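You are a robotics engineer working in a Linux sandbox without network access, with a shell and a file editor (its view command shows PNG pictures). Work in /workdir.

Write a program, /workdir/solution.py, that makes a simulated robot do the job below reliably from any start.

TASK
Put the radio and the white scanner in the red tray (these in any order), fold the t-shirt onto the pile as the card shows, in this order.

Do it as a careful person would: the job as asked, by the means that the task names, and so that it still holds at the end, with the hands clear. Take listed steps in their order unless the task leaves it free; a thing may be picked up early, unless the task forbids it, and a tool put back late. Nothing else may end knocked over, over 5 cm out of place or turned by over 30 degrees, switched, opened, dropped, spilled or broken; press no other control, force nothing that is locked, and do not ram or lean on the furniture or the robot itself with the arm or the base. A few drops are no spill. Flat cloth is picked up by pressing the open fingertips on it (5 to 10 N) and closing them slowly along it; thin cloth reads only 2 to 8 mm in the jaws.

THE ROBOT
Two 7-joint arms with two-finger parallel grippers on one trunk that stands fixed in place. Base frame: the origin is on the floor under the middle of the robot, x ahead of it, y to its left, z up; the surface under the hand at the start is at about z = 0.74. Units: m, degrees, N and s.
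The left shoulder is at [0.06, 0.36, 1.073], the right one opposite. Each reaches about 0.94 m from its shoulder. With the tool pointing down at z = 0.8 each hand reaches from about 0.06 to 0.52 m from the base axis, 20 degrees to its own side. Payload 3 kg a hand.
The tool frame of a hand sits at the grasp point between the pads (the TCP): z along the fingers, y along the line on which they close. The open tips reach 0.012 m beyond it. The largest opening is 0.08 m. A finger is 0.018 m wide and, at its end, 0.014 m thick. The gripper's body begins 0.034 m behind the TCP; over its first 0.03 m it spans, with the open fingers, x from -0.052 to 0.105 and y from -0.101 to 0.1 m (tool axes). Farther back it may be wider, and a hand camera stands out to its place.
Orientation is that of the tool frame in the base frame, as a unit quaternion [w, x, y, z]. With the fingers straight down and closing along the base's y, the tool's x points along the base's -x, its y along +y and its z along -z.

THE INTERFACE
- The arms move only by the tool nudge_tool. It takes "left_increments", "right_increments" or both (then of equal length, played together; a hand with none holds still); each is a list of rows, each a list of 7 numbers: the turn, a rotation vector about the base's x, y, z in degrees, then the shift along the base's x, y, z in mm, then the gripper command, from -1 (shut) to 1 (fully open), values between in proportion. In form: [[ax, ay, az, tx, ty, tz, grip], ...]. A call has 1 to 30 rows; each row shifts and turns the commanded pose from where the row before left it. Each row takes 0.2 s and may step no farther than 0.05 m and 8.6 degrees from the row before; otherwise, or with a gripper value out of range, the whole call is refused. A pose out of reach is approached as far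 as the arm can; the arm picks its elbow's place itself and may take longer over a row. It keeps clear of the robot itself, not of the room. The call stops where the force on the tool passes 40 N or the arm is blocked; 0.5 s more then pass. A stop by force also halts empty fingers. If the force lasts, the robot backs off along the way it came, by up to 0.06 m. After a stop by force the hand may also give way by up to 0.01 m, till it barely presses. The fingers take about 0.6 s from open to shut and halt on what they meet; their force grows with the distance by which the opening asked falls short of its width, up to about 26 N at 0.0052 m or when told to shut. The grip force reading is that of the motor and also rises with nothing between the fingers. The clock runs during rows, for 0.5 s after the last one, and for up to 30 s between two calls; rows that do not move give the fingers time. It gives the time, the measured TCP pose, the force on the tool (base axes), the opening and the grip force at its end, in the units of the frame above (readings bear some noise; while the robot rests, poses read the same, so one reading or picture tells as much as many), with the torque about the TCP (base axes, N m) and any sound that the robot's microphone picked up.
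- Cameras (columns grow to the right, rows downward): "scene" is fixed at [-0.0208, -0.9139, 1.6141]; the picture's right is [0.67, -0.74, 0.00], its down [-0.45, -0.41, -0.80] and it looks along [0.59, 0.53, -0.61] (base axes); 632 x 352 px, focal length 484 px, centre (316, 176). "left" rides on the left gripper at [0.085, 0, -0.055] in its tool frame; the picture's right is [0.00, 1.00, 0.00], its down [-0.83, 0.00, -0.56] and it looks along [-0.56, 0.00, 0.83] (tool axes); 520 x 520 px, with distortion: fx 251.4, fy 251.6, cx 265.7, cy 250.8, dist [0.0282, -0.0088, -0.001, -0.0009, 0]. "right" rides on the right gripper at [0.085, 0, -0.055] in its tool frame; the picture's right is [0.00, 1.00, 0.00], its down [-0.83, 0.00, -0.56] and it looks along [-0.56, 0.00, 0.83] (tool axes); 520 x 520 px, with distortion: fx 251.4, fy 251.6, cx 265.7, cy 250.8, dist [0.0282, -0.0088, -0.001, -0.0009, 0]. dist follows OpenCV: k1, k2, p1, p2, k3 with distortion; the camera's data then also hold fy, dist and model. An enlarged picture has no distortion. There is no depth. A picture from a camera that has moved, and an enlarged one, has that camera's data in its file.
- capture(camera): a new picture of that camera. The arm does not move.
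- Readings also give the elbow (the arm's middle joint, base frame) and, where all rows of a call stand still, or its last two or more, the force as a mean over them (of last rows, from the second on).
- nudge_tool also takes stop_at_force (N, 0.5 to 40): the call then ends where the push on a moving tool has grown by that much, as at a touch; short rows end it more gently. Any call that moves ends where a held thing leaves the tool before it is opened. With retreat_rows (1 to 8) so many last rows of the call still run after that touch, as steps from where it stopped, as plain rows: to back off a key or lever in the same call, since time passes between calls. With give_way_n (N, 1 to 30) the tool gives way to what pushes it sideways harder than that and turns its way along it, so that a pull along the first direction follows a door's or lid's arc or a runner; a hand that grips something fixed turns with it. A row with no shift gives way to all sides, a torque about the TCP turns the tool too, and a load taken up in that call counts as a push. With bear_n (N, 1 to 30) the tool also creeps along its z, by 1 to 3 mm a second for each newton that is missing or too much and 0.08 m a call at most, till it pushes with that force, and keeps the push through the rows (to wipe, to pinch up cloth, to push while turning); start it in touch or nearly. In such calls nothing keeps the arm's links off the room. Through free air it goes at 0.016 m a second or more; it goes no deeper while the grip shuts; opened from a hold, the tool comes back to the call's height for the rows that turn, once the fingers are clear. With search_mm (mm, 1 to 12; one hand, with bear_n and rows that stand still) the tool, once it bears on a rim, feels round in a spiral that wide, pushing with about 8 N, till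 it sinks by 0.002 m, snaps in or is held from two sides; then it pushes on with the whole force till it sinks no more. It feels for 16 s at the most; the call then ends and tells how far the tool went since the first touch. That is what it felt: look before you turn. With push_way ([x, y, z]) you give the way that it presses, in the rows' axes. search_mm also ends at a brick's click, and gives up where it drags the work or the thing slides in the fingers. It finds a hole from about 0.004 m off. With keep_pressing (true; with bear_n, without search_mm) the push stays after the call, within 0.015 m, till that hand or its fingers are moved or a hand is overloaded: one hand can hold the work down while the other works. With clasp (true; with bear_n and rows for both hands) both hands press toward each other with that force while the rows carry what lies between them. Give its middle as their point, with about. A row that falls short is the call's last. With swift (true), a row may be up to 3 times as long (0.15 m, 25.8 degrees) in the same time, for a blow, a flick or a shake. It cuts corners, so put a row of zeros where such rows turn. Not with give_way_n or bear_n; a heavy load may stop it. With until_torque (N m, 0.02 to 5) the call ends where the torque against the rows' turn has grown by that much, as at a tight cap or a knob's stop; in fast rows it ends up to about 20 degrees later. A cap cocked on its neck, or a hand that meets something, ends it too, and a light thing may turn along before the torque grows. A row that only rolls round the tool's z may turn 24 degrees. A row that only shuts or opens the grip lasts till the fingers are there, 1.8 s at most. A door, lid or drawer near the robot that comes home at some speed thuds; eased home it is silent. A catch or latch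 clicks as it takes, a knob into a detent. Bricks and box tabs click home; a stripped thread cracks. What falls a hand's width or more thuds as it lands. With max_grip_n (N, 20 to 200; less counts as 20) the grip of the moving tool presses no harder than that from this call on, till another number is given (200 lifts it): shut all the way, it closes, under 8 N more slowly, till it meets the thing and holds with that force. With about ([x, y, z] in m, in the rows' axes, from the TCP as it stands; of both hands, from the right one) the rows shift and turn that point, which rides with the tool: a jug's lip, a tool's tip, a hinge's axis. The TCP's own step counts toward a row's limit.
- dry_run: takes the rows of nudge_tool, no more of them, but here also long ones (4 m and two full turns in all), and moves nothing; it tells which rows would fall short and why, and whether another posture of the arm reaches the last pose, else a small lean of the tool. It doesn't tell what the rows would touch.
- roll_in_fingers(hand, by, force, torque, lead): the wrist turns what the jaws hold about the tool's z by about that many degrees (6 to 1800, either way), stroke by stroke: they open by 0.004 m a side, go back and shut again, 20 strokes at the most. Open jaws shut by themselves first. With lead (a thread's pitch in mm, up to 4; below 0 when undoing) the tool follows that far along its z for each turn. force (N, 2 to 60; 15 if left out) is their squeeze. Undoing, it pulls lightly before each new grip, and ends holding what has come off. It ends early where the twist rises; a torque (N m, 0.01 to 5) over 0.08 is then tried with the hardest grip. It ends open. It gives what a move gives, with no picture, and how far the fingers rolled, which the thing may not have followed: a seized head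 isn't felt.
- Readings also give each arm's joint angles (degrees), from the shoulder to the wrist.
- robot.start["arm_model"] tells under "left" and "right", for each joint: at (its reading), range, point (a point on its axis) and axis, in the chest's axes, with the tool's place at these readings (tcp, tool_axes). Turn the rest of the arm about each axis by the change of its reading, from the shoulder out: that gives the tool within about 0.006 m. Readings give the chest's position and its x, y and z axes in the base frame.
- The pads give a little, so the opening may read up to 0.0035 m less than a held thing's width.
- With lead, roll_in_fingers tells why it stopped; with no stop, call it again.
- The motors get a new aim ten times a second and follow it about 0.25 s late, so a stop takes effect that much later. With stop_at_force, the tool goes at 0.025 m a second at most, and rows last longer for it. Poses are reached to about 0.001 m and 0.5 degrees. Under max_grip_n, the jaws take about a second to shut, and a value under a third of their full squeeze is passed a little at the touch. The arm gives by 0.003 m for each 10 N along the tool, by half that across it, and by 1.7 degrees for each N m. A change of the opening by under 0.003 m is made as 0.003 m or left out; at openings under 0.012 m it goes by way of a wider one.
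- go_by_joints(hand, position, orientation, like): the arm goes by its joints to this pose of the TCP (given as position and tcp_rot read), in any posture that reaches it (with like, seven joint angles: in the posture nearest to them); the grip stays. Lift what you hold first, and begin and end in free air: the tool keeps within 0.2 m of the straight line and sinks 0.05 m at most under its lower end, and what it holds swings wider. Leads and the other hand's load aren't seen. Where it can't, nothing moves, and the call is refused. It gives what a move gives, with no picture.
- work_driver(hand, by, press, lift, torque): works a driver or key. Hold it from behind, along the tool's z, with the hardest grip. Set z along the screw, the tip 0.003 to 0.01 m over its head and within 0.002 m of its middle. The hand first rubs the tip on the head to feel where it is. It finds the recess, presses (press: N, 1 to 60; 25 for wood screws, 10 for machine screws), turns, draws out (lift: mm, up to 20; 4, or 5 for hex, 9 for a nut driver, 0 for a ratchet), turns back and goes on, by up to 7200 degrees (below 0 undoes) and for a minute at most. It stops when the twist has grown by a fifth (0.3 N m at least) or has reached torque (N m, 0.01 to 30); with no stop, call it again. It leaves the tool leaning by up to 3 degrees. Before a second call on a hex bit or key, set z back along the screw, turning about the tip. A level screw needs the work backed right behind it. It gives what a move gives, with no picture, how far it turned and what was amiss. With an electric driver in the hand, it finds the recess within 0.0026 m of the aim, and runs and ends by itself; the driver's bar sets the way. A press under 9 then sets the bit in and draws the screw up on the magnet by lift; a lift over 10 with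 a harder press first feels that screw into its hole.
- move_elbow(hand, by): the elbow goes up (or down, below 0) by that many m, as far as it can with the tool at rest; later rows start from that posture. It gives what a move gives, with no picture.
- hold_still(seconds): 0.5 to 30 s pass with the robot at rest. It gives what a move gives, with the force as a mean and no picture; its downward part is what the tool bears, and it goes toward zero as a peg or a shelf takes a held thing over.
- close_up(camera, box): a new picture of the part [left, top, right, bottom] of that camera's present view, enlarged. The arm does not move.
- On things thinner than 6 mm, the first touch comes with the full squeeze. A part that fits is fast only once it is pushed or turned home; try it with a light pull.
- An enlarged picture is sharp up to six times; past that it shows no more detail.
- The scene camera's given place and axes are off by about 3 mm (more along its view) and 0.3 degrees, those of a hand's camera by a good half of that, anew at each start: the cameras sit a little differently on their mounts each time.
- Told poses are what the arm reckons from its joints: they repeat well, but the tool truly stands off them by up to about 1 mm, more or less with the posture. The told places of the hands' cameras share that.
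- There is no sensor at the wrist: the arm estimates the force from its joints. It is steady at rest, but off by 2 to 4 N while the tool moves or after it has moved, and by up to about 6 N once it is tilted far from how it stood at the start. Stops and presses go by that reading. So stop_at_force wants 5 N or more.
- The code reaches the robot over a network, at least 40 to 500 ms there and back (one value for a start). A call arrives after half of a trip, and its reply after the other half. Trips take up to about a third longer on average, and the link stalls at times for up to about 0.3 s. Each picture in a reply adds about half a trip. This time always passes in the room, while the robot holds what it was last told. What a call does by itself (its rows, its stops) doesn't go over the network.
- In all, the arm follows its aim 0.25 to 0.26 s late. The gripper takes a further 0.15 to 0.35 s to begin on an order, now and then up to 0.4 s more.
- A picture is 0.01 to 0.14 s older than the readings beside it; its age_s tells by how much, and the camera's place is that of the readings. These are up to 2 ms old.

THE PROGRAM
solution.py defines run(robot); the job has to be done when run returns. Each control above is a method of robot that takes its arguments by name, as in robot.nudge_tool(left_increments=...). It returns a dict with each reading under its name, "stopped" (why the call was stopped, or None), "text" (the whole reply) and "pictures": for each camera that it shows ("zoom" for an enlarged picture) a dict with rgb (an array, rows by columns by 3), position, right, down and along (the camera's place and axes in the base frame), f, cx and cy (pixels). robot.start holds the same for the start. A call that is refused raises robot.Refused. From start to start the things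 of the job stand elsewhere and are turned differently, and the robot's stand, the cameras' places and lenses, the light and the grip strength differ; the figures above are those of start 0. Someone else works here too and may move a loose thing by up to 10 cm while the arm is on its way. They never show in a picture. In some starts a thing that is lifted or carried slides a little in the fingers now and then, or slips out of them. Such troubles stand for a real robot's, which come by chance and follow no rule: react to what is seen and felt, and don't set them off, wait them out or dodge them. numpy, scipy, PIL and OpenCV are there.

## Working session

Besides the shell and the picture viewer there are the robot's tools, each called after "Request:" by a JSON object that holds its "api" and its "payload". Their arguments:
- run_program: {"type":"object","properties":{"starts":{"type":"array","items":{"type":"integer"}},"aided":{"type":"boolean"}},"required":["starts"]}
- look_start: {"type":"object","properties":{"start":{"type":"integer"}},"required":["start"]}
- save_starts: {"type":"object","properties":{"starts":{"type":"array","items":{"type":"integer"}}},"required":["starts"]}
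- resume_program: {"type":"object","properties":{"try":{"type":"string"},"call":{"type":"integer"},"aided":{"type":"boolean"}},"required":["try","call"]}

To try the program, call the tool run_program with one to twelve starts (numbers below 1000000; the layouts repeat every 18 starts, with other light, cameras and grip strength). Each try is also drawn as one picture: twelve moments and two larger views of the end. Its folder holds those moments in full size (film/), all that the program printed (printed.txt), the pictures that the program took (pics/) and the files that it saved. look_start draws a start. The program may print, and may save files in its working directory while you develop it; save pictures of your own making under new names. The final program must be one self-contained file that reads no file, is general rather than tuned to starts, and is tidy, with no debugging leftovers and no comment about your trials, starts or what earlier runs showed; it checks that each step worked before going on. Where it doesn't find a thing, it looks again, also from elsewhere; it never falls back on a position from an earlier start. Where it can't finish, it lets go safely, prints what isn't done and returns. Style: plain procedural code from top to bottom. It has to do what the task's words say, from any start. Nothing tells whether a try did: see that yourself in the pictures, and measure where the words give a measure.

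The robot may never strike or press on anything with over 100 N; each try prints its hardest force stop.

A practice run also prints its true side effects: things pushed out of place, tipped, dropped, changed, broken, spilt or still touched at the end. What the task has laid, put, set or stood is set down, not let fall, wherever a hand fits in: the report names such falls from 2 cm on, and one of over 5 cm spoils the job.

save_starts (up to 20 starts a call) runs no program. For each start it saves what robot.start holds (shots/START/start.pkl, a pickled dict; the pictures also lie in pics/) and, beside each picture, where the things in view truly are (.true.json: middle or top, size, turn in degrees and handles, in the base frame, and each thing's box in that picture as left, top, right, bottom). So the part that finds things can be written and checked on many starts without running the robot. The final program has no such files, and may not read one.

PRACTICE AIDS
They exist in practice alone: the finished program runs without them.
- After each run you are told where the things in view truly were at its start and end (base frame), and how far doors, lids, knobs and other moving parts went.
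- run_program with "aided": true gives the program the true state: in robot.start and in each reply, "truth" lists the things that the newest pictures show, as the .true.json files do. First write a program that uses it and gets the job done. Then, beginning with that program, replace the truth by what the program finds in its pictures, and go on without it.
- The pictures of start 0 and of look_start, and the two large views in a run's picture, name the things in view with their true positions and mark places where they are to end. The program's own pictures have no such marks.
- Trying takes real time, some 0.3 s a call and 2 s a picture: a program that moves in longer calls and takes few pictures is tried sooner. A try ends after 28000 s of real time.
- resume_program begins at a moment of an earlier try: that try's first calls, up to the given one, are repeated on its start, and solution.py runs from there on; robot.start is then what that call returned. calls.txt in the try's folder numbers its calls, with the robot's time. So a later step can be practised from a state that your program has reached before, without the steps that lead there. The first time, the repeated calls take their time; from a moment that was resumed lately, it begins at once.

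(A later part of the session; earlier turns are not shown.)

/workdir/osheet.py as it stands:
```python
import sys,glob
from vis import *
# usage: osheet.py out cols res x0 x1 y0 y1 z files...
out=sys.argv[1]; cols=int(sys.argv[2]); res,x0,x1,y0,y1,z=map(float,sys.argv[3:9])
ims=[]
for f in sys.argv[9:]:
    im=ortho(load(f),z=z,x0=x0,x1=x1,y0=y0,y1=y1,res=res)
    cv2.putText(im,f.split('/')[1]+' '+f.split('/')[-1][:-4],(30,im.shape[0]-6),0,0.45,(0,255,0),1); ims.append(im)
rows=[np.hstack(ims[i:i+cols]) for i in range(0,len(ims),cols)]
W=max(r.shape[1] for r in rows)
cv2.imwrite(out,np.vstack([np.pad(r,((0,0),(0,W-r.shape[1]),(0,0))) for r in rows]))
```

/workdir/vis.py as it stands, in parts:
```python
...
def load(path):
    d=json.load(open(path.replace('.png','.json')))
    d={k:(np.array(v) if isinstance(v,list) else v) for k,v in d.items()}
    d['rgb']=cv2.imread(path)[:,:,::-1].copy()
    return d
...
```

```bash
cd /workdir; for k in 18 36 54 144; do echo "=== $k"; grep -n "" runs/011_start$k/log.txt | sed -n '1p;/strip/,$p' | cut -c1-230; done
```

```text
=== 18
1:y 0.03 1
35:strip [[-0.2513, 0.7161], [180.3268, -0.4241], [91.5685, 0.2347], [0.6827, 0.2385], [0.4733, 0.2327]] -0.40042719573611
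36:over         t=96.6 real=524 l [0.684 0.239 0.88 ] F[0.0, -0.5, -1.1] o0.0449 r [ 0.473 -0.016  0.92 ] F[-2.5, -0.6, 0.7] o0.0449 
37:pinch near   t=97.8 real=527 l [0.683 0.238 0.763] F[0.3, -1.3, 1.0] o0.0449 r [ 0.473 -0.017  0.92 ] F[-2.5, -0.7, 0.2] o0.0449 
38:pinch press  t=99.3 real=540 l [0.683 0.238 0.757] F[-1.3, -0.7, 4.3] o0.0449 r [ 0.473 -0.017  0.92 ] F[-2.4, -0.6, 0.3] o0.0449 
39:pinch shut   t=101.3 real=558 l [0.683 0.237 0.756] F[0.3, -3.1, 3.9] o0.0050 r [ 0.473 -0.017  0.92 ] F[-2.4, -0.5, 0.3] o0.0449 
40:lean         t=103.4 real=580 l [0.683 0.239 0.784] F[-0.2, -3.1, -0.5] o0.0050 r [0.473 0.212 0.831] F[-1.2, -0.4, 0.4] o0.0449 
41:pinch near   t=104.4 real=592 l [0.682 0.24  0.784] F[0.0, -2.8, -0.7] o0.0050 r [0.473 0.234 0.765] F[-1.0, 0.5, 1.3] o0.0449 
42:pinch press  t=105.5 real=603 l [0.682 0.24  0.784] F[0.1, -2.7, -0.6] o0.0050 r [0.473 0.233 0.762] F[-3.9, 1.4, 11.5] o0.0446 
43:pinch shut   t=107.5 real=624 l [0.682 0.24  0.784] F[0.2, -2.8, -0.6] o0.0050 r [0.475 0.231 0.759] F[-0.5, -3.3, 4.7] o0.0036 
44:drag         t=112.4 real=682 l [0.683 0.05  0.97 ] F[-0.4, -2.4, -0.5] o0.0050 r [0.472 0.045 0.968] F[-0.9, 1.1, 1.4] o0.0033 
45:neck [ 0.561 -0.175] top -0.21041404930378477 -0.1933698779920739 -0.39638188948446945
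46:land         t=115.8 real=735 l [ 0.682 -0.157  0.78 ] F[-1.1, -1.9, -0.6] o0.0050 r [ 0.474 -0.163  0.78 ] F[-0.6, 1.5, 0.2] o0.0033 
47:open         t=121.5 real=792 l [ 0.682 -0.158  0.78 ] F[-0.4, -3.2, -0.8] o0.0300 r [ 0.474 -0.163  0.78 ] F[-0.4, 0.9, -0.3] o0.0304 
48:up           t=123.0 real=814 l [ 0.682 -0.178  0.865] F[-0.5, -1.9, -1.5] o0.0300 r [ 0.474 -0.184  0.866] F[-0.5, -0.4, 0.4] o0.0304 
49:clear        t=126.0 real=825 l [0.599 0.2   0.999] F[0.4, -0.4, -0.1] o0.0300 r [ 0.5   -0.199  1.   ] F[-1.7, 1.3, -1.4] o0.0304 
50:survey       t=129.4 real=829 l [0.451 0.451 1.151] F[2.4, -1.1, -1.1] o0.0799 r [ 0.643 -0.01   1.19 ] F[-1.4, 0.5, 0.2] o0.0799 
51:   SHORT 0.016 right hand out of reach, approached as far as the arm can: row 12 (row 12: the arm is stretched; short by 0.017 m and 2.0 degrees)
52:packet [[-4.4763, 0.7088], [182.8323, -0.4242], [90.1412, 0.138]] -0.1873808760124441
53:behind       t=135.5 real=834 l [0.45  0.451 1.151] F[0.9, 0.5, -1.0] o0.0799 r [ 0.493 -0.8    0.8  ] F[-1.5, -0.8, -0.6] o0.0799 
54:slide        t=139.9 real=839 l [0.45  0.451 1.151] F[1.9, -0.2, -1.1] o0.0799 r [ 0.494 -0.531  0.86 ] F[-0.8, -0.3, -0.6] o0.0799 
55:survey       t=143.0 real=842 l [0.45 0.45 1.15] F[1.4, 0.5, -0.9] o0.0799 r [ 0.596 -0.364  1.22 ] F[-2.1, 0.9, -0.4] o0.0799 
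56:pile [ 0.4933 -0.3649] 1.5 0.354 0.2739
57:over         t=146.6 real=846 l [0.448 0.132 0.899] F[0.8, -0.8, 1.0] o0.0300 r [ 0.681 -0.15   0.999] F[-1.4, -1.3, -0.2] o0.0300 
58:pinch near   t=148.2 real=853 l [0.448 0.132 0.765] F[1.6, -1.2, -0.4] o0.0300 r [ 0.68  -0.15   0.999] F[-1.6, -0.9, -0.2] o0.0300 
59:pinch press  t=149.3 real=866 l [0.449 0.132 0.76 ] F[-1.5, -0.3, 7.9] o0.0300 r [ 0.68  -0.15   0.999] F[-1.5, -0.1, -0.3] o0.0300 
60:pinch shut   t=151.0 real=885 l [0.45  0.131 0.761] F[1.2, -0.6, 6.6] o0.0020 r [ 0.68  -0.15   0.999] F[-1.4, -0.2, -0.3] o0.0300 
61:lean         t=156.1 real=938 l [0.447 0.132 0.771] F[0.4, -2.1, -1.0] o0.0020 r [0.689 0.053 0.885] F[-0.8, 0.6, -0.2] o0.0300 
62:   SHORT 0.092 right hand out of reach, approached as far as the arm can: row 7 (row 7: the arm would meet the other arm; short by 0.01 m and 0.0 degrees)
63:pinch near   t=156.9 real=948 l [0.447 0.132 0.771] F[0.5, -2.0, -0.9] o0.0020 r [0.689 0.054 0.884] F[-1.0, 0.4, 0.2] o0.0300 
64:   SHORT 0.143 right hand out of reach, approached as far as the arm can: row 1 (row 1: the arm would meet the other arm; short by 0.036 m and 0.0 degrees)
=== 36
1:y 0.042 0
35:strip [[-0.5503, 0.7192], [179.2159, -0.4413], [89.831, 0.2562], [0.6796, 0.2392], [0.4859, 0.2398]] -0.39045030857558016
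36:over         t=101.7 real=596 l [0.679 0.24  0.881] F[1.3, 1.0, 0.3] o0.0448 r [ 0.488 -0.01   0.92 ] F[0.0, 1.6, -1.1] o0.0448 
37:pinch near   t=103.0 real=602 l [0.679 0.239 0.762] F[1.3, -0.4, 1.0] o0.0448 r [ 0.488 -0.01   0.921] F[0.4, 1.4, -1.6] o0.0448 
38:pinch press  t=104.1 real=612 l [0.68  0.239 0.757] F[-0.2, 2.1, 5.5] o0.0448 r [ 0.488 -0.01   0.921] F[0.6, 1.4, -1.8] o0.0448 
39:pinch shut   t=106.5 real=643 l [0.68  0.238 0.757] F[2.2, -0.8, 4.4] o0.0053 r [ 0.488 -0.01   0.921] F[0.5, 1.6, -1.9] o0.0448 
40:lean         t=109.3 real=673 l [0.679 0.239 0.784] F[3.1, 0.3, -0.1] o0.0049 r [0.486 0.22  0.83 ] F[1.7, 0.3, -0.7] o0.0448 
41:pinch near   t=111.1 real=692 l [0.679 0.24  0.784] F[2.2, 0.8, -0.6] o0.0049 r [0.487 0.24  0.765] F[0.8, 0.1, -0.3] o0.0445 
42:pinch press  t=112.2 real=705 l [0.679 0.24  0.784] F[2.2, 0.7, -0.6] o0.0049 r [0.486 0.24  0.762] F[0.9, -0.8, 6.5] o0.0445 
43:pinch shut   t=113.7 real=725 l [0.679 0.24  0.784] F[2.3, 0.8, -0.6] o0.0049 r [0.486 0.239 0.759] F[1.2, -0.7, 4.2] o0.0027 
44:drag         t=119.4 real=798 l [0.678 0.053 0.97 ] F[2.0, 0.9, -0.8] o0.0049 r [0.483 0.053 0.969] F[0.7, 0.8, -0.9] o0.0027 
45:neck [ 0.567 -0.161] top -0.19072006094324367 -0.17238633782127885 -0.38450604129782184
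46:land         t=123.5 real=863 l [ 0.674 -0.139  0.79 ] F[1.0, 1.7, -0.7] o0.0049 r [ 0.481 -0.139  0.787] F[0.9, 0.8, -1.3] o0.0027 
47:   SHORT 0.012 left hand out of reach, approached as far as the arm can: row 10 (row 10: the arm would meet the other arm; short by 0.009 m and 0.0 degrees) | right hand out of reach, approached as far as the arm can: row 10 (r
48:open         t=124.8 real=875 l [ 0.674 -0.138  0.79 ] F[0.6, 1.0, -0.9] o0.0300 r [ 0.481 -0.139  0.787] F[0.9, 0.5, -1.3] o0.0304 
49:up           t=125.8 real=885 l [ 0.675 -0.146  0.791] F[2.2, -0.5, -1.6] o0.0300 r [ 0.482 -0.159  0.792] F[-0.6, 0.8, -2.0] o0.0304 
50:   SHORT 0.085 left hand out of reach, approached as far as the arm can: row 1 (row 1: the arm would meet the other arm; short by 0.013 m and 0.0 degrees)
51:clear        t=128.9 real=910 l [0.599 0.2   0.999] F[1.2, 0.4, 0.2] o0.0300 r [ 0.5 -0.2  1. ] F[1.0, 0.8, -1.2] o0.0304 
52:survey       t=132.5 real=914 l [0.45  0.45  1.151] F[1.6, 0.4, 0.1] o0.0802 r [ 0.642 -0.009  1.191] F[1.3, 0.3, 0.8] o0.0802 
53:   SHORT 0.015 right hand out of reach, approached as far as the arm can: row 12 (row 12: the arm is stretched; short by 0.015 m and 1.0 degrees)
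54:packet [[-4.1484, 0.7152], [180.622, -0.443], [89.0992, 0.1591]] -0.16034584818552283
55:behind       t=138.8 real=920 l [0.45  0.449 1.151] F[1.3, 1.0, 0.5] o0.0802 r [ 0.498 -0.8    0.799] F[0.9, -0.4, -0.8] o0.0802 
56:slide        t=142.0 real=924 l [0.45  0.449 1.151] F[0.9, 0.5, 0.1] o0.0802 r [ 0.498 -0.58   0.761] F[0.6, 0.1, -0.7] o0.0802 stopped in row 13 (right hand): the force on the tool passed its limit at 40 N (the readings are fr
57:survey       t=145.1 real=927 l [0.45  0.449 1.15 ] F[2.3, -0.4, 0.3] o0.0802 r [ 0.599 -0.346  1.219] F[0.8, 0.0, -0.6] o0.0802 
58:pile [ 0.504  -0.4112] 0.4 0.3512 0.2822
59:over         t=148.2 real=930 l [0.471 0.139 0.9  ] F[1.5, 0.5, 0.3] o0.0422 r [ 0.681 -0.151  1.   ] F[-0.2, 0.3, -0.4] o0.0414 
60:pinch near   t=149.7 real=940 l [0.473 0.139 0.765] F[0.3, 0.6, 1.6] o0.0422 r [ 0.68  -0.15   1.001] F[-0.4, 0.2, -1.4] o0.0414 
61:pinch press  t=150.8 real=953 l [0.472 0.138 0.761] F[0.9, 2.4, 8.6] o0.0418 r [ 0.68  -0.15   1.001] F[0.1, 0.2, -1.3] o0.0414 
62:pinch shut   t=152.6 real=979 l [0.472 0.138 0.761] F[1.4, 1.1, 9.8] o0.0049 r [ 0.68  -0.15   1.001] F[0.1, 0.2, -1.3] o0.0414 
63:lean         t=156.1 real=1035 l [0.47  0.139 0.772] F[2.7, 2.2, 0.1] o0.0042 r [0.694 0.091 0.865] F[0.9, 0.2, -0.6] o0.0414 
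64:   SHORT 0.050 right hand out of reach, approached as far as the arm can: row 8 (row 8: the arm would meet the other arm; short by 0.01 m and 0.0 degrees) | stops so far: 1, the hardest at 40 N
65:pinch near   t=157.0 real=1046 l [0.47  0.139 0.771] F[2.3, 1.7, 0.6] o0.0042 r [0.694 0.09  0.865] F[1.3, 0.5, -0.4] o0.0414 
66:   SHORT 0.110 right hand out of reach, approached as far as the arm can: row 1 (row 1: the arm would meet the other arm; short by 0.036 m and 0.0 degrees) | stops so far: 1, the hardest at 40 N
=== 54
1:y 0.042 1
35:strip [[-0.9143, 0.716], [179.3987, -0.4299], [89.9507, 0.2535], [0.6805, 0.238], [0.4784, 0.2381]] -0.38543255063226733
36:over         t=92.2 real=522 l [0.681 0.239 0.88 ] F[-0.5, 0.9, -1.6] o0.0452 r [ 0.48  -0.013  0.921] F[0.3, -0.4, 1.0] o0.0449 
37:pinch near   t=93.6 real=528 l [0.681 0.238 0.762] F[0.3, 1.3, -2.2] o0.0452 r [ 0.48  -0.013  0.921] F[0.0, -0.3, 1.0] o0.0449 
38:pinch press  t=94.6 real=535 l [0.681 0.238 0.757] F[-0.4, 0.2, 0.2] o0.0452 r [ 0.48  -0.013  0.921] F[0.1, -0.2, 1.1] o0.0449 
39:pinch shut   t=100.3 real=586 l [0.681 0.236 0.756] F[-1.5, -2.1, 2.5] o0.0086 r [ 0.48  -0.013  0.921] F[-0.4, -0.7, 0.8] o0.0449 
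40:lean         t=103.0 real=619 l [0.68  0.239 0.784] F[0.6, -0.1, -1.4] o0.0051 r [0.478 0.218 0.83 ] F[0.8, -1.3, -0.1] o0.0449 
41:pinch near   t=104.8 real=635 l [0.68  0.238 0.784] F[0.8, -1.5, -0.4] o0.0051 r [0.479 0.238 0.764] F[-1.5, -1.3, 3.0] o0.0449 
42:pinch press  t=105.8 real=645 l [0.68  0.238 0.784] F[0.8, -1.5, -0.5] o0.0051 r [0.479 0.238 0.762] F[-1.9, -3.6, 9.5] o0.0449 
43:pinch shut   t=107.1 real=661 l [0.68  0.238 0.784] F[0.9, -1.5, -0.6] o0.0051 r [0.48  0.237 0.759] F[0.7, -3.3, 3.4] o0.0023 
44:drag         t=112.7 real=736 l [0.679 0.058 0.97 ] F[0.0, 0.4, 0.6] o0.0051 r [0.474 0.058 0.97 ] F[1.8, -2.2, -1.4] o0.0023 
45:neck [ 0.572 -0.162] top -0.187651087007257 -0.17242111247897224 -0.38436076955672027
46:land         t=116.6 real=790 l [ 0.676 -0.147  0.78 ] F[-0.4, -0.3, 0.2] o0.0051 r [ 0.473 -0.146  0.78 ] F[0.2, 0.5, -0.9] o0.0023 
47:open         t=118.6 real=816 l [ 0.676 -0.148  0.781] F[0.3, -0.9, -0.8] o0.0300 r [ 0.473 -0.146  0.78 ] F[0.6, 0.1, -0.7] o0.0304 
48:up           t=119.5 real=824 l [ 0.676 -0.153  0.782] F[1.4, -0.5, 0.7] o0.0300 r [ 0.472 -0.166  0.785] F[-0.3, -0.8, -0.2] o0.0304 
49:   SHORT 0.085 left hand out of reach, approached as far as the arm can: row 1 (row 1: the arm would meet the other arm; short by 0.014 m and 0.0 degrees)
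50:clear        t=122.5 real=844 l [0.599 0.199 0.999] F[-0.8, 0.5, -2.6] o0.0300 r [ 0.501 -0.201  1.   ] F[-0.3, -2.5, -1.2] o0.0304 
51:survey       t=126.0 real=847 l [0.451 0.451 1.151] F[-1.7, 1.3, 0.2] o0.0800 r [ 0.643 -0.009  1.19 ] F[0.2, -0.1, 1.6] o0.0800 
52:   SHORT 0.015 right hand out of reach, approached as far as the arm can: row 12 (row 12: the arm is stretched; short by 0.015 m and 1.0 degrees)
53:packet [[-5.3573, 0.7167], [182.4788, -0.4347], [86.1855, 0.1818]] -0.1735133664825956
54:behind       t=131.9 real=853 l [0.451 0.451 1.151] F[-0.6, -0.2, -1.1] o0.0800 r [ 0.493 -0.801  0.801] F[-0.2, -1.1, 1.5] o0.0800 
55:slide        t=134.9 real=857 l [0.451 0.451 1.151] F[0.0, 1.4, 0.7] o0.0800 r [ 0.493 -0.588  0.76 ] F[0.8, -1.8, 0.8] o0.0800 stopped in row 12 (right hand): the force on the tool passed its limit at 40 N (the readings are fr
56:survey       t=138.1 real=860 l [0.45 0.45 1.15] F[0.6, 1.6, 0.4] o0.0800 r [ 0.596 -0.357  1.22 ] F[1.6, -1.8, 0.7] o0.0800 
57:pile [ 0.498  -0.4242] 0.5 0.3509 0.2779
58:over         t=140.9 real=864 l [0.458 0.139 0.9  ] F[-1.3, 0.0, 0.9] o0.0417 r [ 0.68  -0.149  1.001] F[-1.1, 0.5, 0.9] o0.0417 
59:pinch near   t=142.3 real=870 l [0.459 0.139 0.765] F[-1.7, 0.1, 0.2] o0.0417 r [ 0.679 -0.149  1.001] F[0.5, -0.7, 1.2] o0.0417 
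60:pinch press  t=143.4 real=883 l [0.46  0.138 0.76 ] F[-1.6, 2.1, 6.5] o0.0417 r [ 0.68  -0.149  1.001] F[0.9, -0.6, 1.4] o0.0417 
61:pinch shut   t=145.1 real=901 l [0.46  0.137 0.76 ] F[-0.8, 1.6, 5.2] o0.0062 r [ 0.68  -0.149  1.001] F[1.3, 0.0, 1.5] o0.0417 
62:lean         t=149.5 real=966 l [0.458 0.139 0.773] F[-0.8, -0.8, -0.8] o0.0059 r [0.701 0.122 0.84 ] F[-1.7, -0.4, 1.4] o0.0417 
63:pinch near   t=150.7 real=986 l [0.458 0.139 0.773] F[0.3, -1.4, -0.5] o0.0059 r [0.701 0.122 0.765] F[-1.2, -0.8, 1.0] o0.0421 
64:pinch press  t=151.7 real=1000 l [0.458 0.139 0.773] F[0.4, -1.5, -0.6] o0.0059 r [0.702 0.123 0.762] F[-1.8, -2.1, 6.2] o0.0421 
65:pinch shut   t=153.4 real=1025 l [0.458 0.139 0.773] F[0.4, -1.5, -0.4] o0.0059 r [0.702 0.122 0.762] F[-0.4, -3.0, 6.0] o0.0070 
66:raise        t=160.7 real=1128 l [ 0.667 -0.282  1.168] F[0.7, -3.8, 0.0] o0.0055 r [ 0.689 -0.548  1.166] F[-0.3, 3.5, -0.4] o0.0059 
67:   SHORT 0.026 left hand out of reach, approached as far as the arm can: row 30 (row 30: the arm is stretched; short by 0.026 m and 7.0 degrees) | stops so far: 1, the hardest at 40 N
68:place        t=166.2 real=1192 l [ 0.332 -0.3    0.807] F[1.9, -1.6, 2.7] o0.0059 r [ 0.335 -0.551  0.806] F[1.7, 0.6, 4.2] o0.0059 
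69:open         t=168.2 real=1212 l [ 0.332 -0.3    0.805] F[0.2, -0.7, 0.4] o0.0398 r [ 0.334 -0.552  0.807] F[0.7, 0.2, 0.8] o0.0398 
70:up           t=171.6 real=1230 l [ 0.307 -0.3    0.839] F[-1.0, 0.4, -0.7] o0.0398 r [ 0.308 -0.551  0.838] F[-1.2, -0.1, 1.2] o0.0398 stopped in row 3 (left hand): the arm was blocked (arm near the other arm); the commanded po
71:clear        t=176.4 real=1233 l [0.45 0.3  1.1 ] F[2.6, 2.1, 1.0] o0.0398 r [ 0.549 -0.407  1.149] F[-0.1, -0.3, 1.6] o0.0398 
72:survey       t=178.4 real=1234 l [0.45 0.45 1.15] F[-1.7, 0.9, -0.3] o0.0800 r [ 0.599 -0.425  1.22 ] F[1.4, -0.4, 1.5] o0.0800 
73:pile [ 0.4887 -0.4258] 1.0 0.3646 0.3099
74:beside       t=182.5 real=1238 l [0.45 0.45 1.15] F[-0.4, 1.3, -1.5] o0.0800 r [ 0.496 -0.238  0.8  ] F[-1.3, 0.1, 2.2] o0.0800 
75:slide        t=184.4 real=1245 l [0.451 0.449 1.15 ] F[0.4, 0.4, -0.1] o0.0800 r [ 0.497 -0.296  0.763] F[-0.3, 1.2, 3.7] o0.0800 stopped in row 7 (right hand): the force on the tool passed its limit at 40 N (the readings are f
76:survey       t=187.7 real=1255 l [0.449 0.45  1.15 ] F[0.4, -2.4, 0.4] o0.0800 r [ 0.595 -0.624  1.221] F[-0.1, -0.6, 0.9] o0.0800 
77:pile [ 0.4832 -0.4944] -4.7 0.3666 0.3141
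=== 144
1:x 0.042 0
35:strip [[-1.5381, 0.7258], [178.3061, -0.4432], [89.5163, 0.2572], [0.6878, 0.2364], [0.4862, 0.2381]] -0.3838540893092946
36:over         t=93.6 real=532 l [0.687 0.236 0.88 ] F[-1.5, 2.2, 0.6] o0.0450 r [ 0.485 -0.014  0.919] F[1.7, 2.1, 0.5] o0.0449 
37:pinch near   t=94.9 real=537 l [0.688 0.237 0.763] F[-1.9, 0.6, 0.4] o0.0450 r [ 0.485 -0.014  0.919] F[1.2, 3.2, 0.8] o0.0449 
38:pinch press  t=95.8 real=544 l [0.688 0.237 0.756] F[-2.7, 1.7, 5.7] o0.0449 r [ 0.485 -0.014  0.92 ] F[1.1, 3.3, 0.5] o0.0449 
39:pinch shut   t=101.4 real=595 l [0.688 0.234 0.757] F[-2.8, -1.2, 4.8] o0.0083 r [ 0.485 -0.014  0.92 ] F[1.3, 3.4, 0.3] o0.0449 
40:lean         t=103.3 real=619 l [0.688 0.239 0.782] F[-1.2, 1.0, -0.7] o0.0042 r [0.486 0.218 0.83 ] F[1.7, -0.5, 2.5] o0.0449 
41:pinch near   t=104.5 real=631 l [0.688 0.239 0.782] F[-1.6, 1.5, -0.1] o0.0042 r [0.487 0.239 0.766] F[0.2, 2.7, 3.2] o0.0449 
42:pinch press  t=105.4 real=640 l [0.688 0.239 0.783] F[-1.4, 1.7, -0.2] o0.0042 r [0.486 0.239 0.762] F[1.4, 4.0, 11.3] o0.0445 
43:pinch shut   t=107.3 real=663 l [0.688 0.239 0.783] F[-1.3, 1.6, -0.1] o0.0042 r [0.487 0.238 0.76 ] F[1.7, 1.0, 6.5] o0.0046 
44:drag         t=112.1 real=727 l [0.684 0.048 0.971] F[-1.1, 2.5, -0.4] o0.0042 r [0.481 0.048 0.968] F[2.9, 2.6, 1.0] o0.0045 
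45:neck [ 0.571 -0.167] top -0.1842659336798953 -0.16883090021961034 -0.3895509227679256
46:land         t=115.4 real=776 l [ 0.676 -0.154  0.78 ] F[-0.6, 1.6, 2.6] o0.0040 r [ 0.476 -0.151  0.781] F[0.8, 1.5, 2.4] o0.0045 
47:open         t=116.6 real=791 l [ 0.676 -0.154  0.78 ] F[-0.2, 1.2, 2.1] o0.0301 r [ 0.475 -0.151  0.781] F[0.5, 1.0, 1.8] o0.0295 
48:up           t=117.3 real=799 l [ 0.676 -0.159  0.782] F[0.7, 2.4, 1.4] o0.0301 r [ 0.475 -0.17   0.785] F[2.7, 1.2, 2.7] o0.0295 
49:   SHORT 0.084 left hand out of reach, approached as far as the arm can: row 1 (row 1: the arm would meet the other arm; short by 0.014 m and 0.0 degrees)
50:clear        t=120.4 real=824 l [0.6 0.2 1. ] F[0.5, 0.6, 1.8] o0.0301 r [ 0.501 -0.2    1.   ] F[2.2, 0.3, 1.2] o0.0295 
51:survey       t=123.6 real=828 l [0.45  0.449 1.15 ] F[0.6, -0.1, 0.1] o0.0800 r [ 0.642 -0.01   1.191] F[0.1, 1.4, 1.3] o0.0795 
52:   SHORT 0.016 right hand out of reach, approached as far as the arm can: row 12 (row 12: the arm is stretched; short by 0.016 m and 1.0 degrees)
53:packet [[-4.8746, 0.7181], [179.9498, -0.443], [88.4395, 0.1558]] -0.16363818539073346
54:behind       t=129.4 real=833 l [0.45  0.45  1.151] F[-1.4, 0.2, 0.0] o0.0800 r [ 0.496 -0.799  0.8  ] F[0.7, 1.4, 4.2] o0.0795 
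55:slide        t=133.9 real=838 l [0.45  0.45  1.151] F[-1.7, 0.7, 1.7] o0.0800 r [ 0.496 -0.526  0.86 ] F[2.1, 2.3, 2.8] o0.0795 
56:survey       t=137.0 real=840 l [0.45 0.45 1.15] F[-1.6, 0.1, 1.3] o0.0800 r [ 0.597 -0.359  1.22 ] F[-1.5, -0.5, 1.5] o0.0795 
57:pile [ 0.4964 -0.3592] 1.3 0.3524 0.2725
58:over         t=140.3 real=844 l [0.457 0.122 0.899] F[-2.1, 0.3, 0.6] o0.0418 r [ 0.681 -0.15   1.   ] F[-0.8, 2.1, 1.6] o0.0415 
59:pinch near   t=141.6 real=849 l [0.455 0.122 0.766] F[0.0, 0.6, 2.3] o0.0420 r [ 0.68  -0.15   1.001] F[-0.9, 0.2, 2.3] o0.0415 
60:pinch press  t=142.6 real=861 l [0.456 0.121 0.761] F[-1.1, 0.9, 11.0] o0.0418 r [ 0.68  -0.15   1.001] F[0.0, -0.3, 1.8] o0.0415 
61:pinch shut   t=144.4 real=885 l [0.458 0.121 0.761] F[1.8, -0.6, 11.1] o0.0043 r [ 0.68 -0.15  1.  ] F[-0.1, -0.2, 1.7] o0.0415 
62:lean         t=146.7 real=920 l [0.454 0.122 0.771] F[0.4, 1.1, -0.9] o0.0042 r [0.717 0.114 0.84 ] F[1.7, -0.7, 1.9] o0.0415 
63:pinch near   t=147.8 real=934 l [0.455 0.122 0.771] F[0.3, 1.5, -2.2] o0.0042 r [0.718 0.114 0.765] F[1.9, -0.4, 3.4] o0.0415 
64:pinch press  t=148.8 real=946 l [0.454 0.122 0.772] F[0.3, 1.6, -2.0] o0.0042 r [0.718 0.114 0.762] F[2.0, -1.9, 9.1] o0.0415 
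65:pinch shut   t=149.9 real=962 l [0.455 0.122 0.772] F[1.0, 1.6, -1.6] o0.0042 r [0.717 0.116 0.761] F[0.8, 0.3, 9.9] o0.0016 
66:raise        t=151.5 real=1007 l [0.455 0.093 0.866] F[0.3, -0.1, -0.8] o0.0042 r [0.716 0.074 0.875] F[0.1, -0.2, 1.9] o0.0015 
67:   SHORT 0.632 left hand out of reach, approached as far as the arm can: row 4 (row 4: the arm would meet the other arm; short by 0.014 m and 0.0 degrees)
68:place        t=153.2 real=1039 l [0.47  0.075 0.881] F[-1.9, 0.9, -0.4] o0.0040 r [0.716 0.03  0.896] F[2.6, 2.5, 3.1] o0.0015 
69:   SHORT 0.556 left hand out of reach, approached as far as the arm can: row 2 (row 2: the arm would meet the other arm; short by 0.011 m and 2.0 degrees)
70:open         t=155.2 real=1067 l [0.469 0.076 0.881] F[-1.7, 1.0, -0.2] o0.0400 r [0.716 0.03  0.896] F[3.1, 2.3, 4.1] o0.0394 
71:up           t=156.6 real=1069 l [0.445 0.075 0.972] F[-1.1, 1.7, -2.3] o0.0400 r [0.692 0.029 0.985] F[1.9, 0.9, 2.3] o0.0394 
72:clear        t=162.1 real=1072 l [0.449 0.301 1.099] F[-1.0, 1.1, -0.2] o0.0400 r [ 0.55  -0.409  1.15 ] F[2.0, 1.2, 1.5] o0.0394 
73:survey       t=163.8 real=1075 l [0.45 0.45 1.15] F[-1.6, -0.7, -0.4] o0.0800 r [ 0.596 -0.36   1.22 ] F[0.7, 1.4, 0.6] o0.0795 
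74:pile [ 0.497  -0.3594] 1.4 0.343 0.266
75:beside       t=167.8 real=1080 l [0.45 0.45 1.15] F[-1.2, -0.2, -0.2] o0.0800 r [ 0.493 -0.172  0.8  ] F[-0.6, 3.2, 1.9] o0.0795 
76:slide        t=169.5 real=1092 l [0.45 0.45 1.15] F[-1.3, -0.1, 0.2] o0.0800 r [ 0.493 -0.22   0.762] F[0.8, 0.0, 1.8] o0.0795 stopped in row 6 (right hand): the force on the tool passed its limit at 40 N (the readings are from
77:survey       t=173.6 real=1100 l [0.45 0.45 1.15] F[-0.8, -0.4, 0.3] o0.0800 r [ 0.598 -0.622  1.22 ] F[2.0, 0.6, 1.1] o0.0795 
78:pile [ 0.4969 -0.4078] -1.5 0.3447 0.2937
```

```bash
cd /workdir; cat stage.py; python stage.py 011 4 right tmp/s4.png 4 0.002 0.28 0.9 -0.35 0.35 0.748; ls runs/011_start144 runs/011_start144/pics
```

```text
import sys,glob,subprocess
# stage.py run idx cam out cols res x0 x1 y0 y1 z [starts...]
run,idx,cam,out=sys.argv[1:5]; rest=sys.argv[5:12]; starts=sys.argv[12:]
ds=[f'runs/{run}_start{k}' for k in starts] or sorted(glob.glob(f'runs/{run}_start*'),key=lambda s:int(s.split('start')[-1]))
F=[]
for d in ds:
    f=sorted(glob.glob(f'{d}/pics/*_{cam}.png'))
    if len(f)>int(idx)>=-len(f): F.append(f[int(idx)])
subprocess.run(['python3','osheet.py',out,*rest,*F])
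runs/011_start144:
calls.txt
film
film.png
log.txt
pics
printed.txt
solution.py
truth.txt

runs/011_start144/pics:
000_left.json
000_left.png
000_right.json
000_right.png
000_scene.json
000_scene.png
013_right.json
013_right.png
034_right.json
034_right.png
046_right.json
046_right.png
059_left.json
059_left.png
060_scene.json
060_scene.png
067_right.json
067_right.png
073_right.json
073_right.png
083_scene.json
083_scene.png
085_scene.json
085_scene.png
087_scene.json
087_scene.png
093_right.json
093_right.png
098_right.json
098_right.png
099_scene.json
099_scene.png
```

View /workdir/tmp/s4.png

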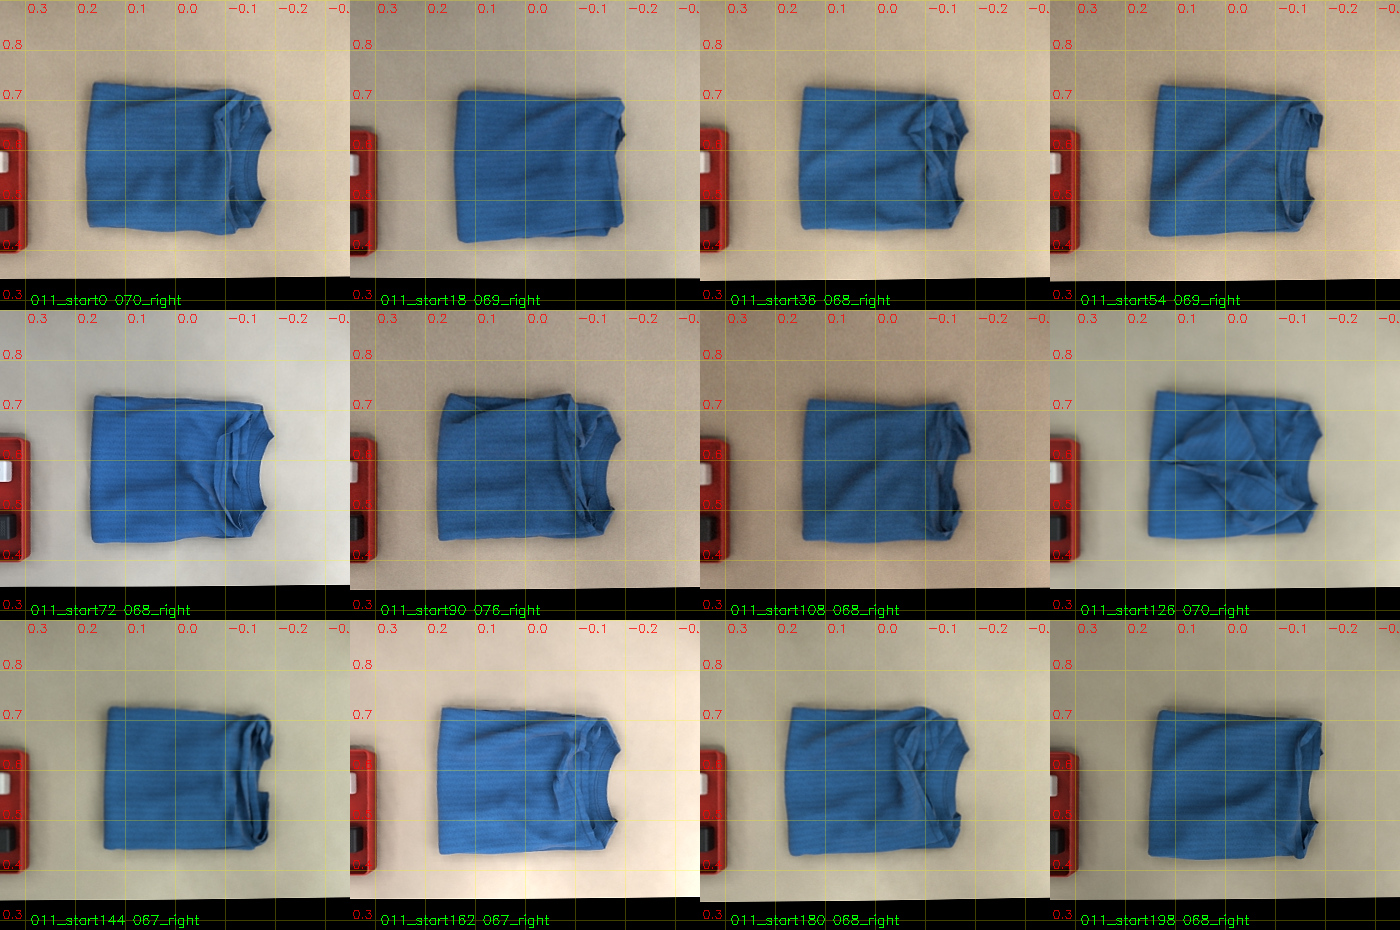

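View /workdir/runs/011_start54/film.png

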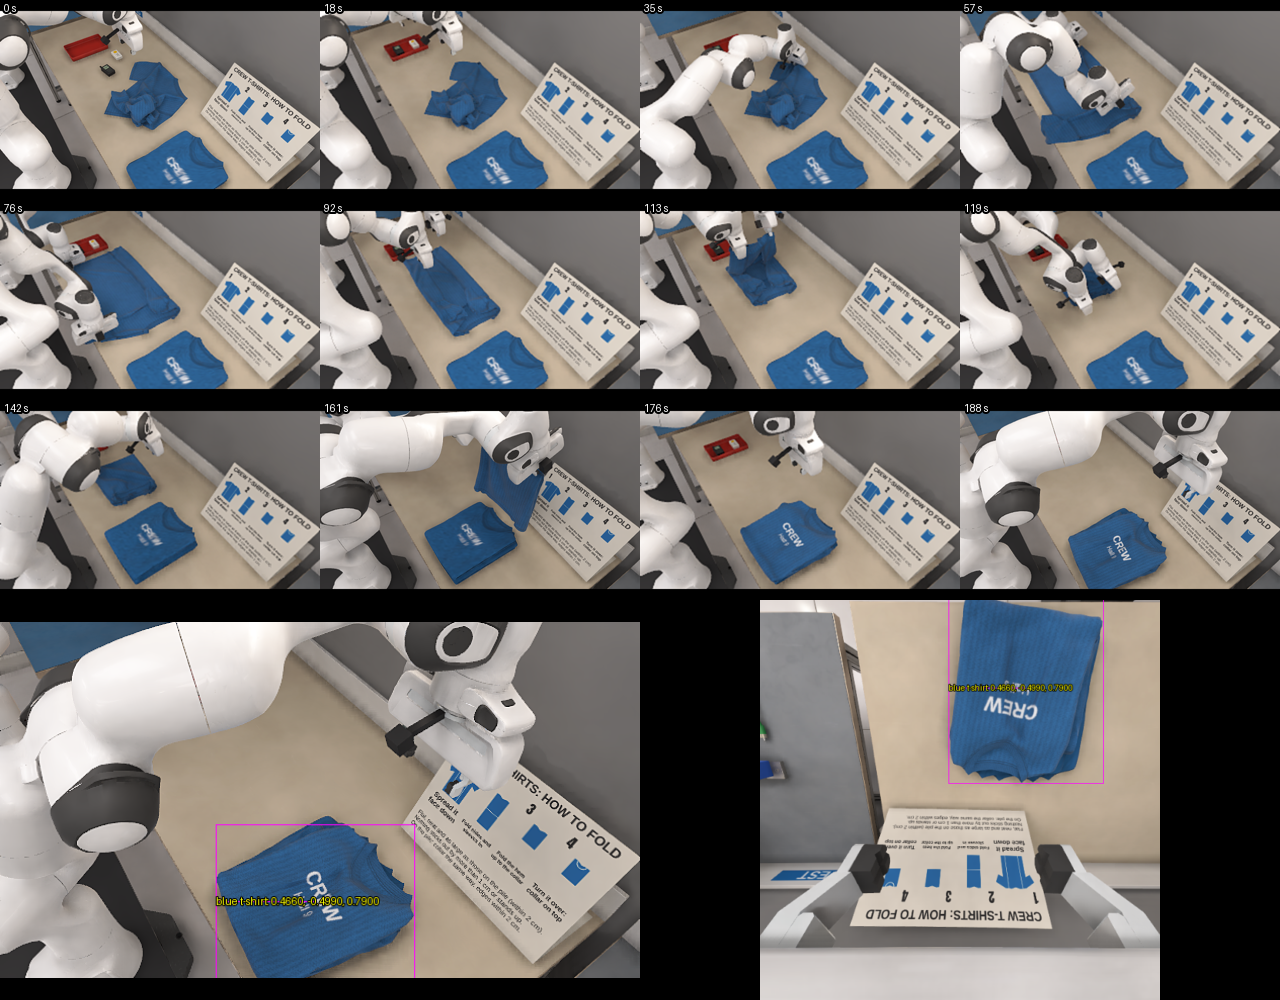

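```bash
cd /workdir; for k in 0 18 36 54 72 90 108 126 144 162 180 198; do echo "=== $k $(head -1 runs/011_start$k/log.txt)"; grep -E "^(slide|pile)" runs/011_start$k/log.txt | sed -E 's/l \[[^]]*\] F\[[^]]*\] o[0-9.]* //' | cut -c1-330; done
```

```text
=== 0 y 0.03 0
pile [ 0.4983 -0.6233] -0.7 0.3538 0.2756
slide        t=150.0 real=851 r [ 0.496 -0.522  0.861] F[-1.4, 1.0, -0.1] o0.0801 
pile [ 0.4999 -0.3556] 0.5 0.355 0.2735
=== 18 y 0.03 1
pile [ 0.4958 -0.623 ] -0.6 0.355 0.2762
slide        t=139.9 real=839 r [ 0.494 -0.531  0.86 ] F[-0.8, -0.3, -0.6] o0.0799 
pile [ 0.4933 -0.3649] 1.5 0.354 0.2739
=== 36 y 0.042 0
pile [ 0.4995 -0.6239] -0.6 0.3518 0.2733
slide        t=142.0 real=924 r [ 0.498 -0.58   0.761] F[0.6, 0.1, -0.7] o0.0802 stopped in row 13 (right hand): the force on the tool passed its limit at 40 N (the readings are from after the stop); the commanded pose is now the measured one
pile [ 0.504  -0.4112] 0.4 0.3512 0.2822
=== 54 y 0.042 1
pile [ 0.4955 -0.6254] -0.7 0.3514 0.2731
slide        t=134.9 real=857 r [ 0.493 -0.588  0.76 ] F[0.8, -1.8, 0.8] o0.0800 stopped in row 12 (right hand): the force on the tool passed its limit at 40 N (the readings are from after the stop); the commanded pose is now the measured one
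pile [ 0.498  -0.4242] 0.5 0.3509 0.2779
pile [ 0.4887 -0.4258] 1.0 0.3646 0.3099
slide        t=184.4 real=1245 r [ 0.497 -0.296  0.763] F[-0.3, 1.2, 3.7] o0.0800 stopped in row 7 (right hand): the force on the tool passed its limit at 40 N (the readings are from after the stop); the commanded pose is now the measured one
pile [ 0.4832 -0.4944] -4.7 0.3666 0.3141
=== 72 y 0.055 0
pile [ 0.5016 -0.6271] -0.5 0.3557 0.2766
slide        t=144.6 real=874 r [ 0.5   -0.529  0.859] F[0.8, 0.3, -0.8] o0.0801 
pile [ 0.4972 -0.3659] 1.4 0.3546 0.2746
=== 90 y 0.055 1
pile [ 0.499  -0.6228] -0.6 0.3554 0.2761
slide        t=145.8 real=831 r [ 0.498 -0.594  0.76 ] F[1.0, -0.5, 0.4] o0.0801 stopped in row 12 (right hand): the force on the tool passed its limit at 40 N (the readings are from after the stop); the commanded pose is now the measured one
pile [ 0.5008 -0.4276] 0.1 0.3541 0.2782
pile [ 0.5321 -0.4069] 4.8 0.408 0.3225
slide        t=195.4 real=1235 r [ 0.501 -0.367  0.767] F[0.8, -0.5, 2.0] o0.0801 stopped in row 10 (right hand): the force on the tool passed its limit at 40 N (the readings are from after the stop); the commanded pose is now the measured one
pile [ 0.5132 -0.5186] -3.0 0.4045 0.3285
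=== 108 x 0.03 0
pile [ 0.4973 -0.625 ] -0.6 0.3481 0.2704
slide        t=129.7 real=867 r [ 0.495 -0.713  0.759] F[0.4, 0.4, -1.0] o0.0800 stopped in row 8 (right hand): the force on the tool passed its limit at 40 N (the readings are from after the stop); the commanded pose is now the measured one
pile [ 0.4996 -0.5369] 0.1 0.3487 0.2716
pile [ 0.5857 -0.5417] 0.2 0.5095 0.2681
slide        t=171.8 real=1147 r [ 0.5   -0.398  0.762] F[0.3, 1.3, 1.5] o0.0798 stopped in row 6 (right hand): the force on the tool passed its limit at 40 N (the readings are from after the stop); the commanded pose is now the measured one
pile [ 0.5806 -0.5839] 0.8 0.5153 0.3045
=== 126 x 0.03 1
pile [ 0.4976 -0.6256] -0.5 0.3517 0.2737
slide        t=146.5 real=946 r [ 0.495 -0.517  0.76 ] F[-0.4, 0.6, 0.3] o0.0801 stopped in row 15 (right hand): the force on the tool passed its limit at 40 N (the readings are from after the stop); the commanded pose is now the measured one
pile [ 0.5027 -0.3582] 0.1 0.3503 0.2792
pile [ 0.5491 -0.397 ] -6.5 0.4338 0.3701
slide        t=202.9 real=1268 r [ 0.503 -0.236  0.764] F[0.1, -0.3, -1.2] o0.0801 stopped in row 7 (right hand): the force on the tool passed its limit at 40 N (the readings are from after the stop); the commanded pose is now the measured one
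pile [ 0.5452 -0.4942] -2.7 0.4066 0.4542
=== 144 x 0.042 0
pile [ 0.4974 -0.6235] -0.4 0.3523 0.2743
slide        t=133.9 real=838 r [ 0.496 -0.526  0.86 ] F[2.1, 2.3, 2.8] o0.0795 
pile [ 0.4964 -0.3592] 1.3 0.3524 0.2725
pile [ 0.497  -0.3594] 1.4 0.343 0.266
slide        t=169.5 real=1092 r [ 0.493 -0.22   0.762] F[0.8, 0.0, 1.8] o0.0795 stopped in row 6 (right hand): the force on the tool passed its limit at 40 N (the readings are from after the stop); the commanded pose is now the measured one
pile [ 0.4969 -0.4078] -1.5 0.3447 0.2937
=== 162 x 0.042 1
pile [ 0.4973 -0.6224] -0.5 0.3563 0.2772
slide        t=129.1 real=786 r [ 0.496 -0.522  0.86 ] F[-0.5, -0.7, -1.3] o0.0794 
pile [ 0.4949 -0.3549] 1.0 0.3558 0.275
pile [ 0.4955 -0.3537] 1.0 0.3474 0.2686
slide        t=165.5 real=1018 r [ 0.493 -0.206  0.762] F[-0.5, 0.0, -0.3] o0.0800 stopped in row 6 (right hand): the force on the tool passed its limit at 40 N (the readings are from after the stop); the commanded pose is now the measured one
pile [ 0.4956 -0.3893] -1.9 0.3484 0.2934
=== 180 x 0.055 0
pile [ 0.498 -0.62 ] -0.4 0.353 0.274
slide        t=130.9 real=814 r [ 0.496 -0.585  0.76 ] F[0.0, 1.1, -0.4] o0.0799 stopped in row 13 (right hand): the force on the tool passed its limit at 40 N (the readings are from after the stop); the commanded pose is now the measured one
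pile [ 0.4993 -0.4136] 0.8 0.3518 0.2784
pile [ 0.5587 -0.415 ] 2.4 0.4607 0.2779
slide        t=178.8 real=1175 r [ 0.498 -0.294  0.763] F[0.7, 0.3, -0.7] o0.0797 stopped in row 7 (right hand): the force on the tool passed its limit at 40 N (the readings are from after the stop); the commanded pose is now the measured one
pile [ 0.5812 -0.4846] 1.2 0.4967 0.3166
=== 198 x 0.055 1
pile [ 0.4899 -0.6221] -0.7 0.3547 0.2754
slide        t=141.2 real=897 r [ 0.488 -0.527  0.86 ] F[-0.8, -1.0, 0.0] o0.0801 
pile [ 0.486  -0.3592] 1.4 0.3529 0.2731
pile [ 0.5224 -0.3006] -12.4 0.3315 0.454
slide        t=179.8 real=1153 r [ 0.483 -0.209  0.763] F[1.3, 0.2, 3.3] o0.0801 stopped in row 6 (right hand): the force on the tool passed its limit at 40 N (the readings are from after the stop); the commanded pose is now the measured one
pile [ 0.5241 -0.3579] 3.4 0.4137 0.4
```

```bash
cd /workdir
python - <<'E'
import pickle
s=pickle.load(open('shots/0/start.pkl','rb'))
import json
for t in json.load(open('shots/0/pics/000_scene.true.json')): print(str(t)[:420])
E
grep -n "capture\|nudge" runs/011_start54/calls.txt | sed -n '60,100p' | cut -c1-150
```

```text
time_s
things
60:60 149.5 s nudge_tool
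61:61 150.7 s nudge_tool
62:62 151.7 s nudge_tool
63:63 153.4 s nudge_tool
64:64 153.5 s capture
65:65 160.7 s nudge_tool
66:66 160.8 s capture
67:67 166.2 s nudge_tool
68:68 166.3 s capture
69:69 168.2 s nudge_tool
70:70 171.6 s nudge_tool
71:71 176.4 s nudge_tool
72:72 178.4 s nudge_tool
73:73 178.5 s capture
74:74 182.5 s nudge_tool
75:75 184.4 s nudge_tool
76:76 187.7 s nudge_tool
77:77 187.8 s capture
78:78 188.1 s capture
```

```bash
cd /workdir; python - <<'E'
import json
for t in json.load(open('shots/0/pics/000_scene.true.json'))['things']: print(str(t)[:520])
E
tail -5 runs/011_start54/truth.txt | cut -c1-700; cat runs/011_start54/printed.txt | tail -20 | cut -c1-400
```

```text
{'name': 'radio', 'centre': [0.536, 0.11, 0.753], 'size': [0.099, 0.048, 0.026], 'yaw': 100.0, 'tilt': 0, 'foot_top_z': [0.74, 0.766], 'box': [165, 172, 200, 195]}
{'name': 'red tray', 'top': [0.52, 0.37, 0.744], 'size': [0.14, 0.23], 'yaw': -90.0}
{'name': 'white scanner', 'centre': [0.646, 0.198, 0.751], 'size': [0.076, 0.042, 0.022], 'yaw': 91.0, 'tilt': 0, 'foot_top_z': [0.74, 0.762], 'box': [182, 146, 207, 164]}
{'name': 'blue t-shirt', 'centre': [0.598, -0.207, 0.762], 'corners': [[0.381, -0.166, 0.742], [0.523, -0.384, 0.751], [0.829, -0.184, 0.752], [0.706, 0.075, 0.745]], 'top_z': 0.852, 'own_corners': [[0.565, -0.283, 0.743], [0.381, -0.166, 0.742], [0.73, 0.066, 0.748], [0.513, -0.348, 0.741]], 'lies_open': 0.37, 'neck': [0.802, -0.24, 0.742], 'box': [197, 154, 354, 273]}
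{'name': 'red tray', 'centre': [0.52, 0.37, 0.755], 'size': [0.15, 0.24, 0.03], 'yaw': -90.0, 'tilt': 0, 'foot_top_z': [0.74, 0.77], 'box': [80, 124, 173, 179]}
160.7 {'name': 'blue t-shirt', 'centre': [0.683, -0.417, 1.012], 'corners': [[0.611, -0.273, 0.89], [0.657, -0.565, 0.875], [0.71, -0.565, 1.109], [0.719, -0.287, 0.874]], 'top_z': 1.18, 'own_corners': [[0.67, -0.326, 0.861], [0.686, -0.539, 0.836], [0.688, -0.503, 0.924], [0.672, -0.316, 0.934]], 'lies_open': 0.07, 'neck': [0.679, -0.428, 0.834]}
166.2 {'name': 'blue t-shirt', 'centre': [0.471, -0.427, 0.791], 'corners': [[0.329, -0.276, 0.788], [0.334, -0.576, 0.81], [0.645, -0.561, 0.794], [0.628, -0.289, 0.797]], 'top_z': 0.819, 'own_corners': [[0.591, -0.319, 0.781], [0.602, -0.565, 0.783], [0.559, -0.519, 0.797], [0.544, -0.311, 0.806]], 'lies_open': 0.3, 'neck': [0.653, -0.443, 0.781]}
178.4 {'name': 'blue t-shirt', 'centre': [0.471, -0.428, 0.791], 'corners': [[0.312, -0.291, 0.795], [0.318, -0.571, 0.796], [0.646, -0.562, 0.793], [0.629, -0.29, 0.797]], 'top_z': 0.82, 'own_corners': [[0.591, -0.319, 0.781], [0.603, -0.565, 0.782], [0.56, -0.519, 0.797], [0.545, -0.311, 0.806]], 'lies_open': 0.31, 'neck': [0.653, -0.444, 0.781]}
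187.7 {'name': 'blue t-shirt', 'centre': [0.466, -0.499, 0.79], 'corners': [[0.295, -0.62, 0.802], [0.623, -0.651, 0.789], [0.639, -0.386, 0.797], [0.323, -0.346, 0.798]], 'top_z': 0.818, 'own_corners': [[0.602, -0.411, 0.781], [0.58, -0.644, 0.775], [0.544, -0.595, 0.797], [0.555, -0.398, 0.802]], 'lies_open': 0.31, 'neck': [0.644, -0.535, 0.781]}
187.7 {'name': 'blue t-shirt', 'centre': [0.466, -0.499, 0.79], 'corners': [[0.295, -0.62, 0.802], [0.623, -0.651, 0.789], [0.639, -0.386, 0.797], [0.323, -0.346, 0.798]], 'top_z': 0.818, 'own_corners': [[0.602, -0.411, 0.781], [0.58, -0.644, 0.775], [0.544, -0.595, 0.797], [0.555, -0.398, 0.802]], 'lies_open': 0.31, 'neck': [0.644, -0.535, 0.781]}
```

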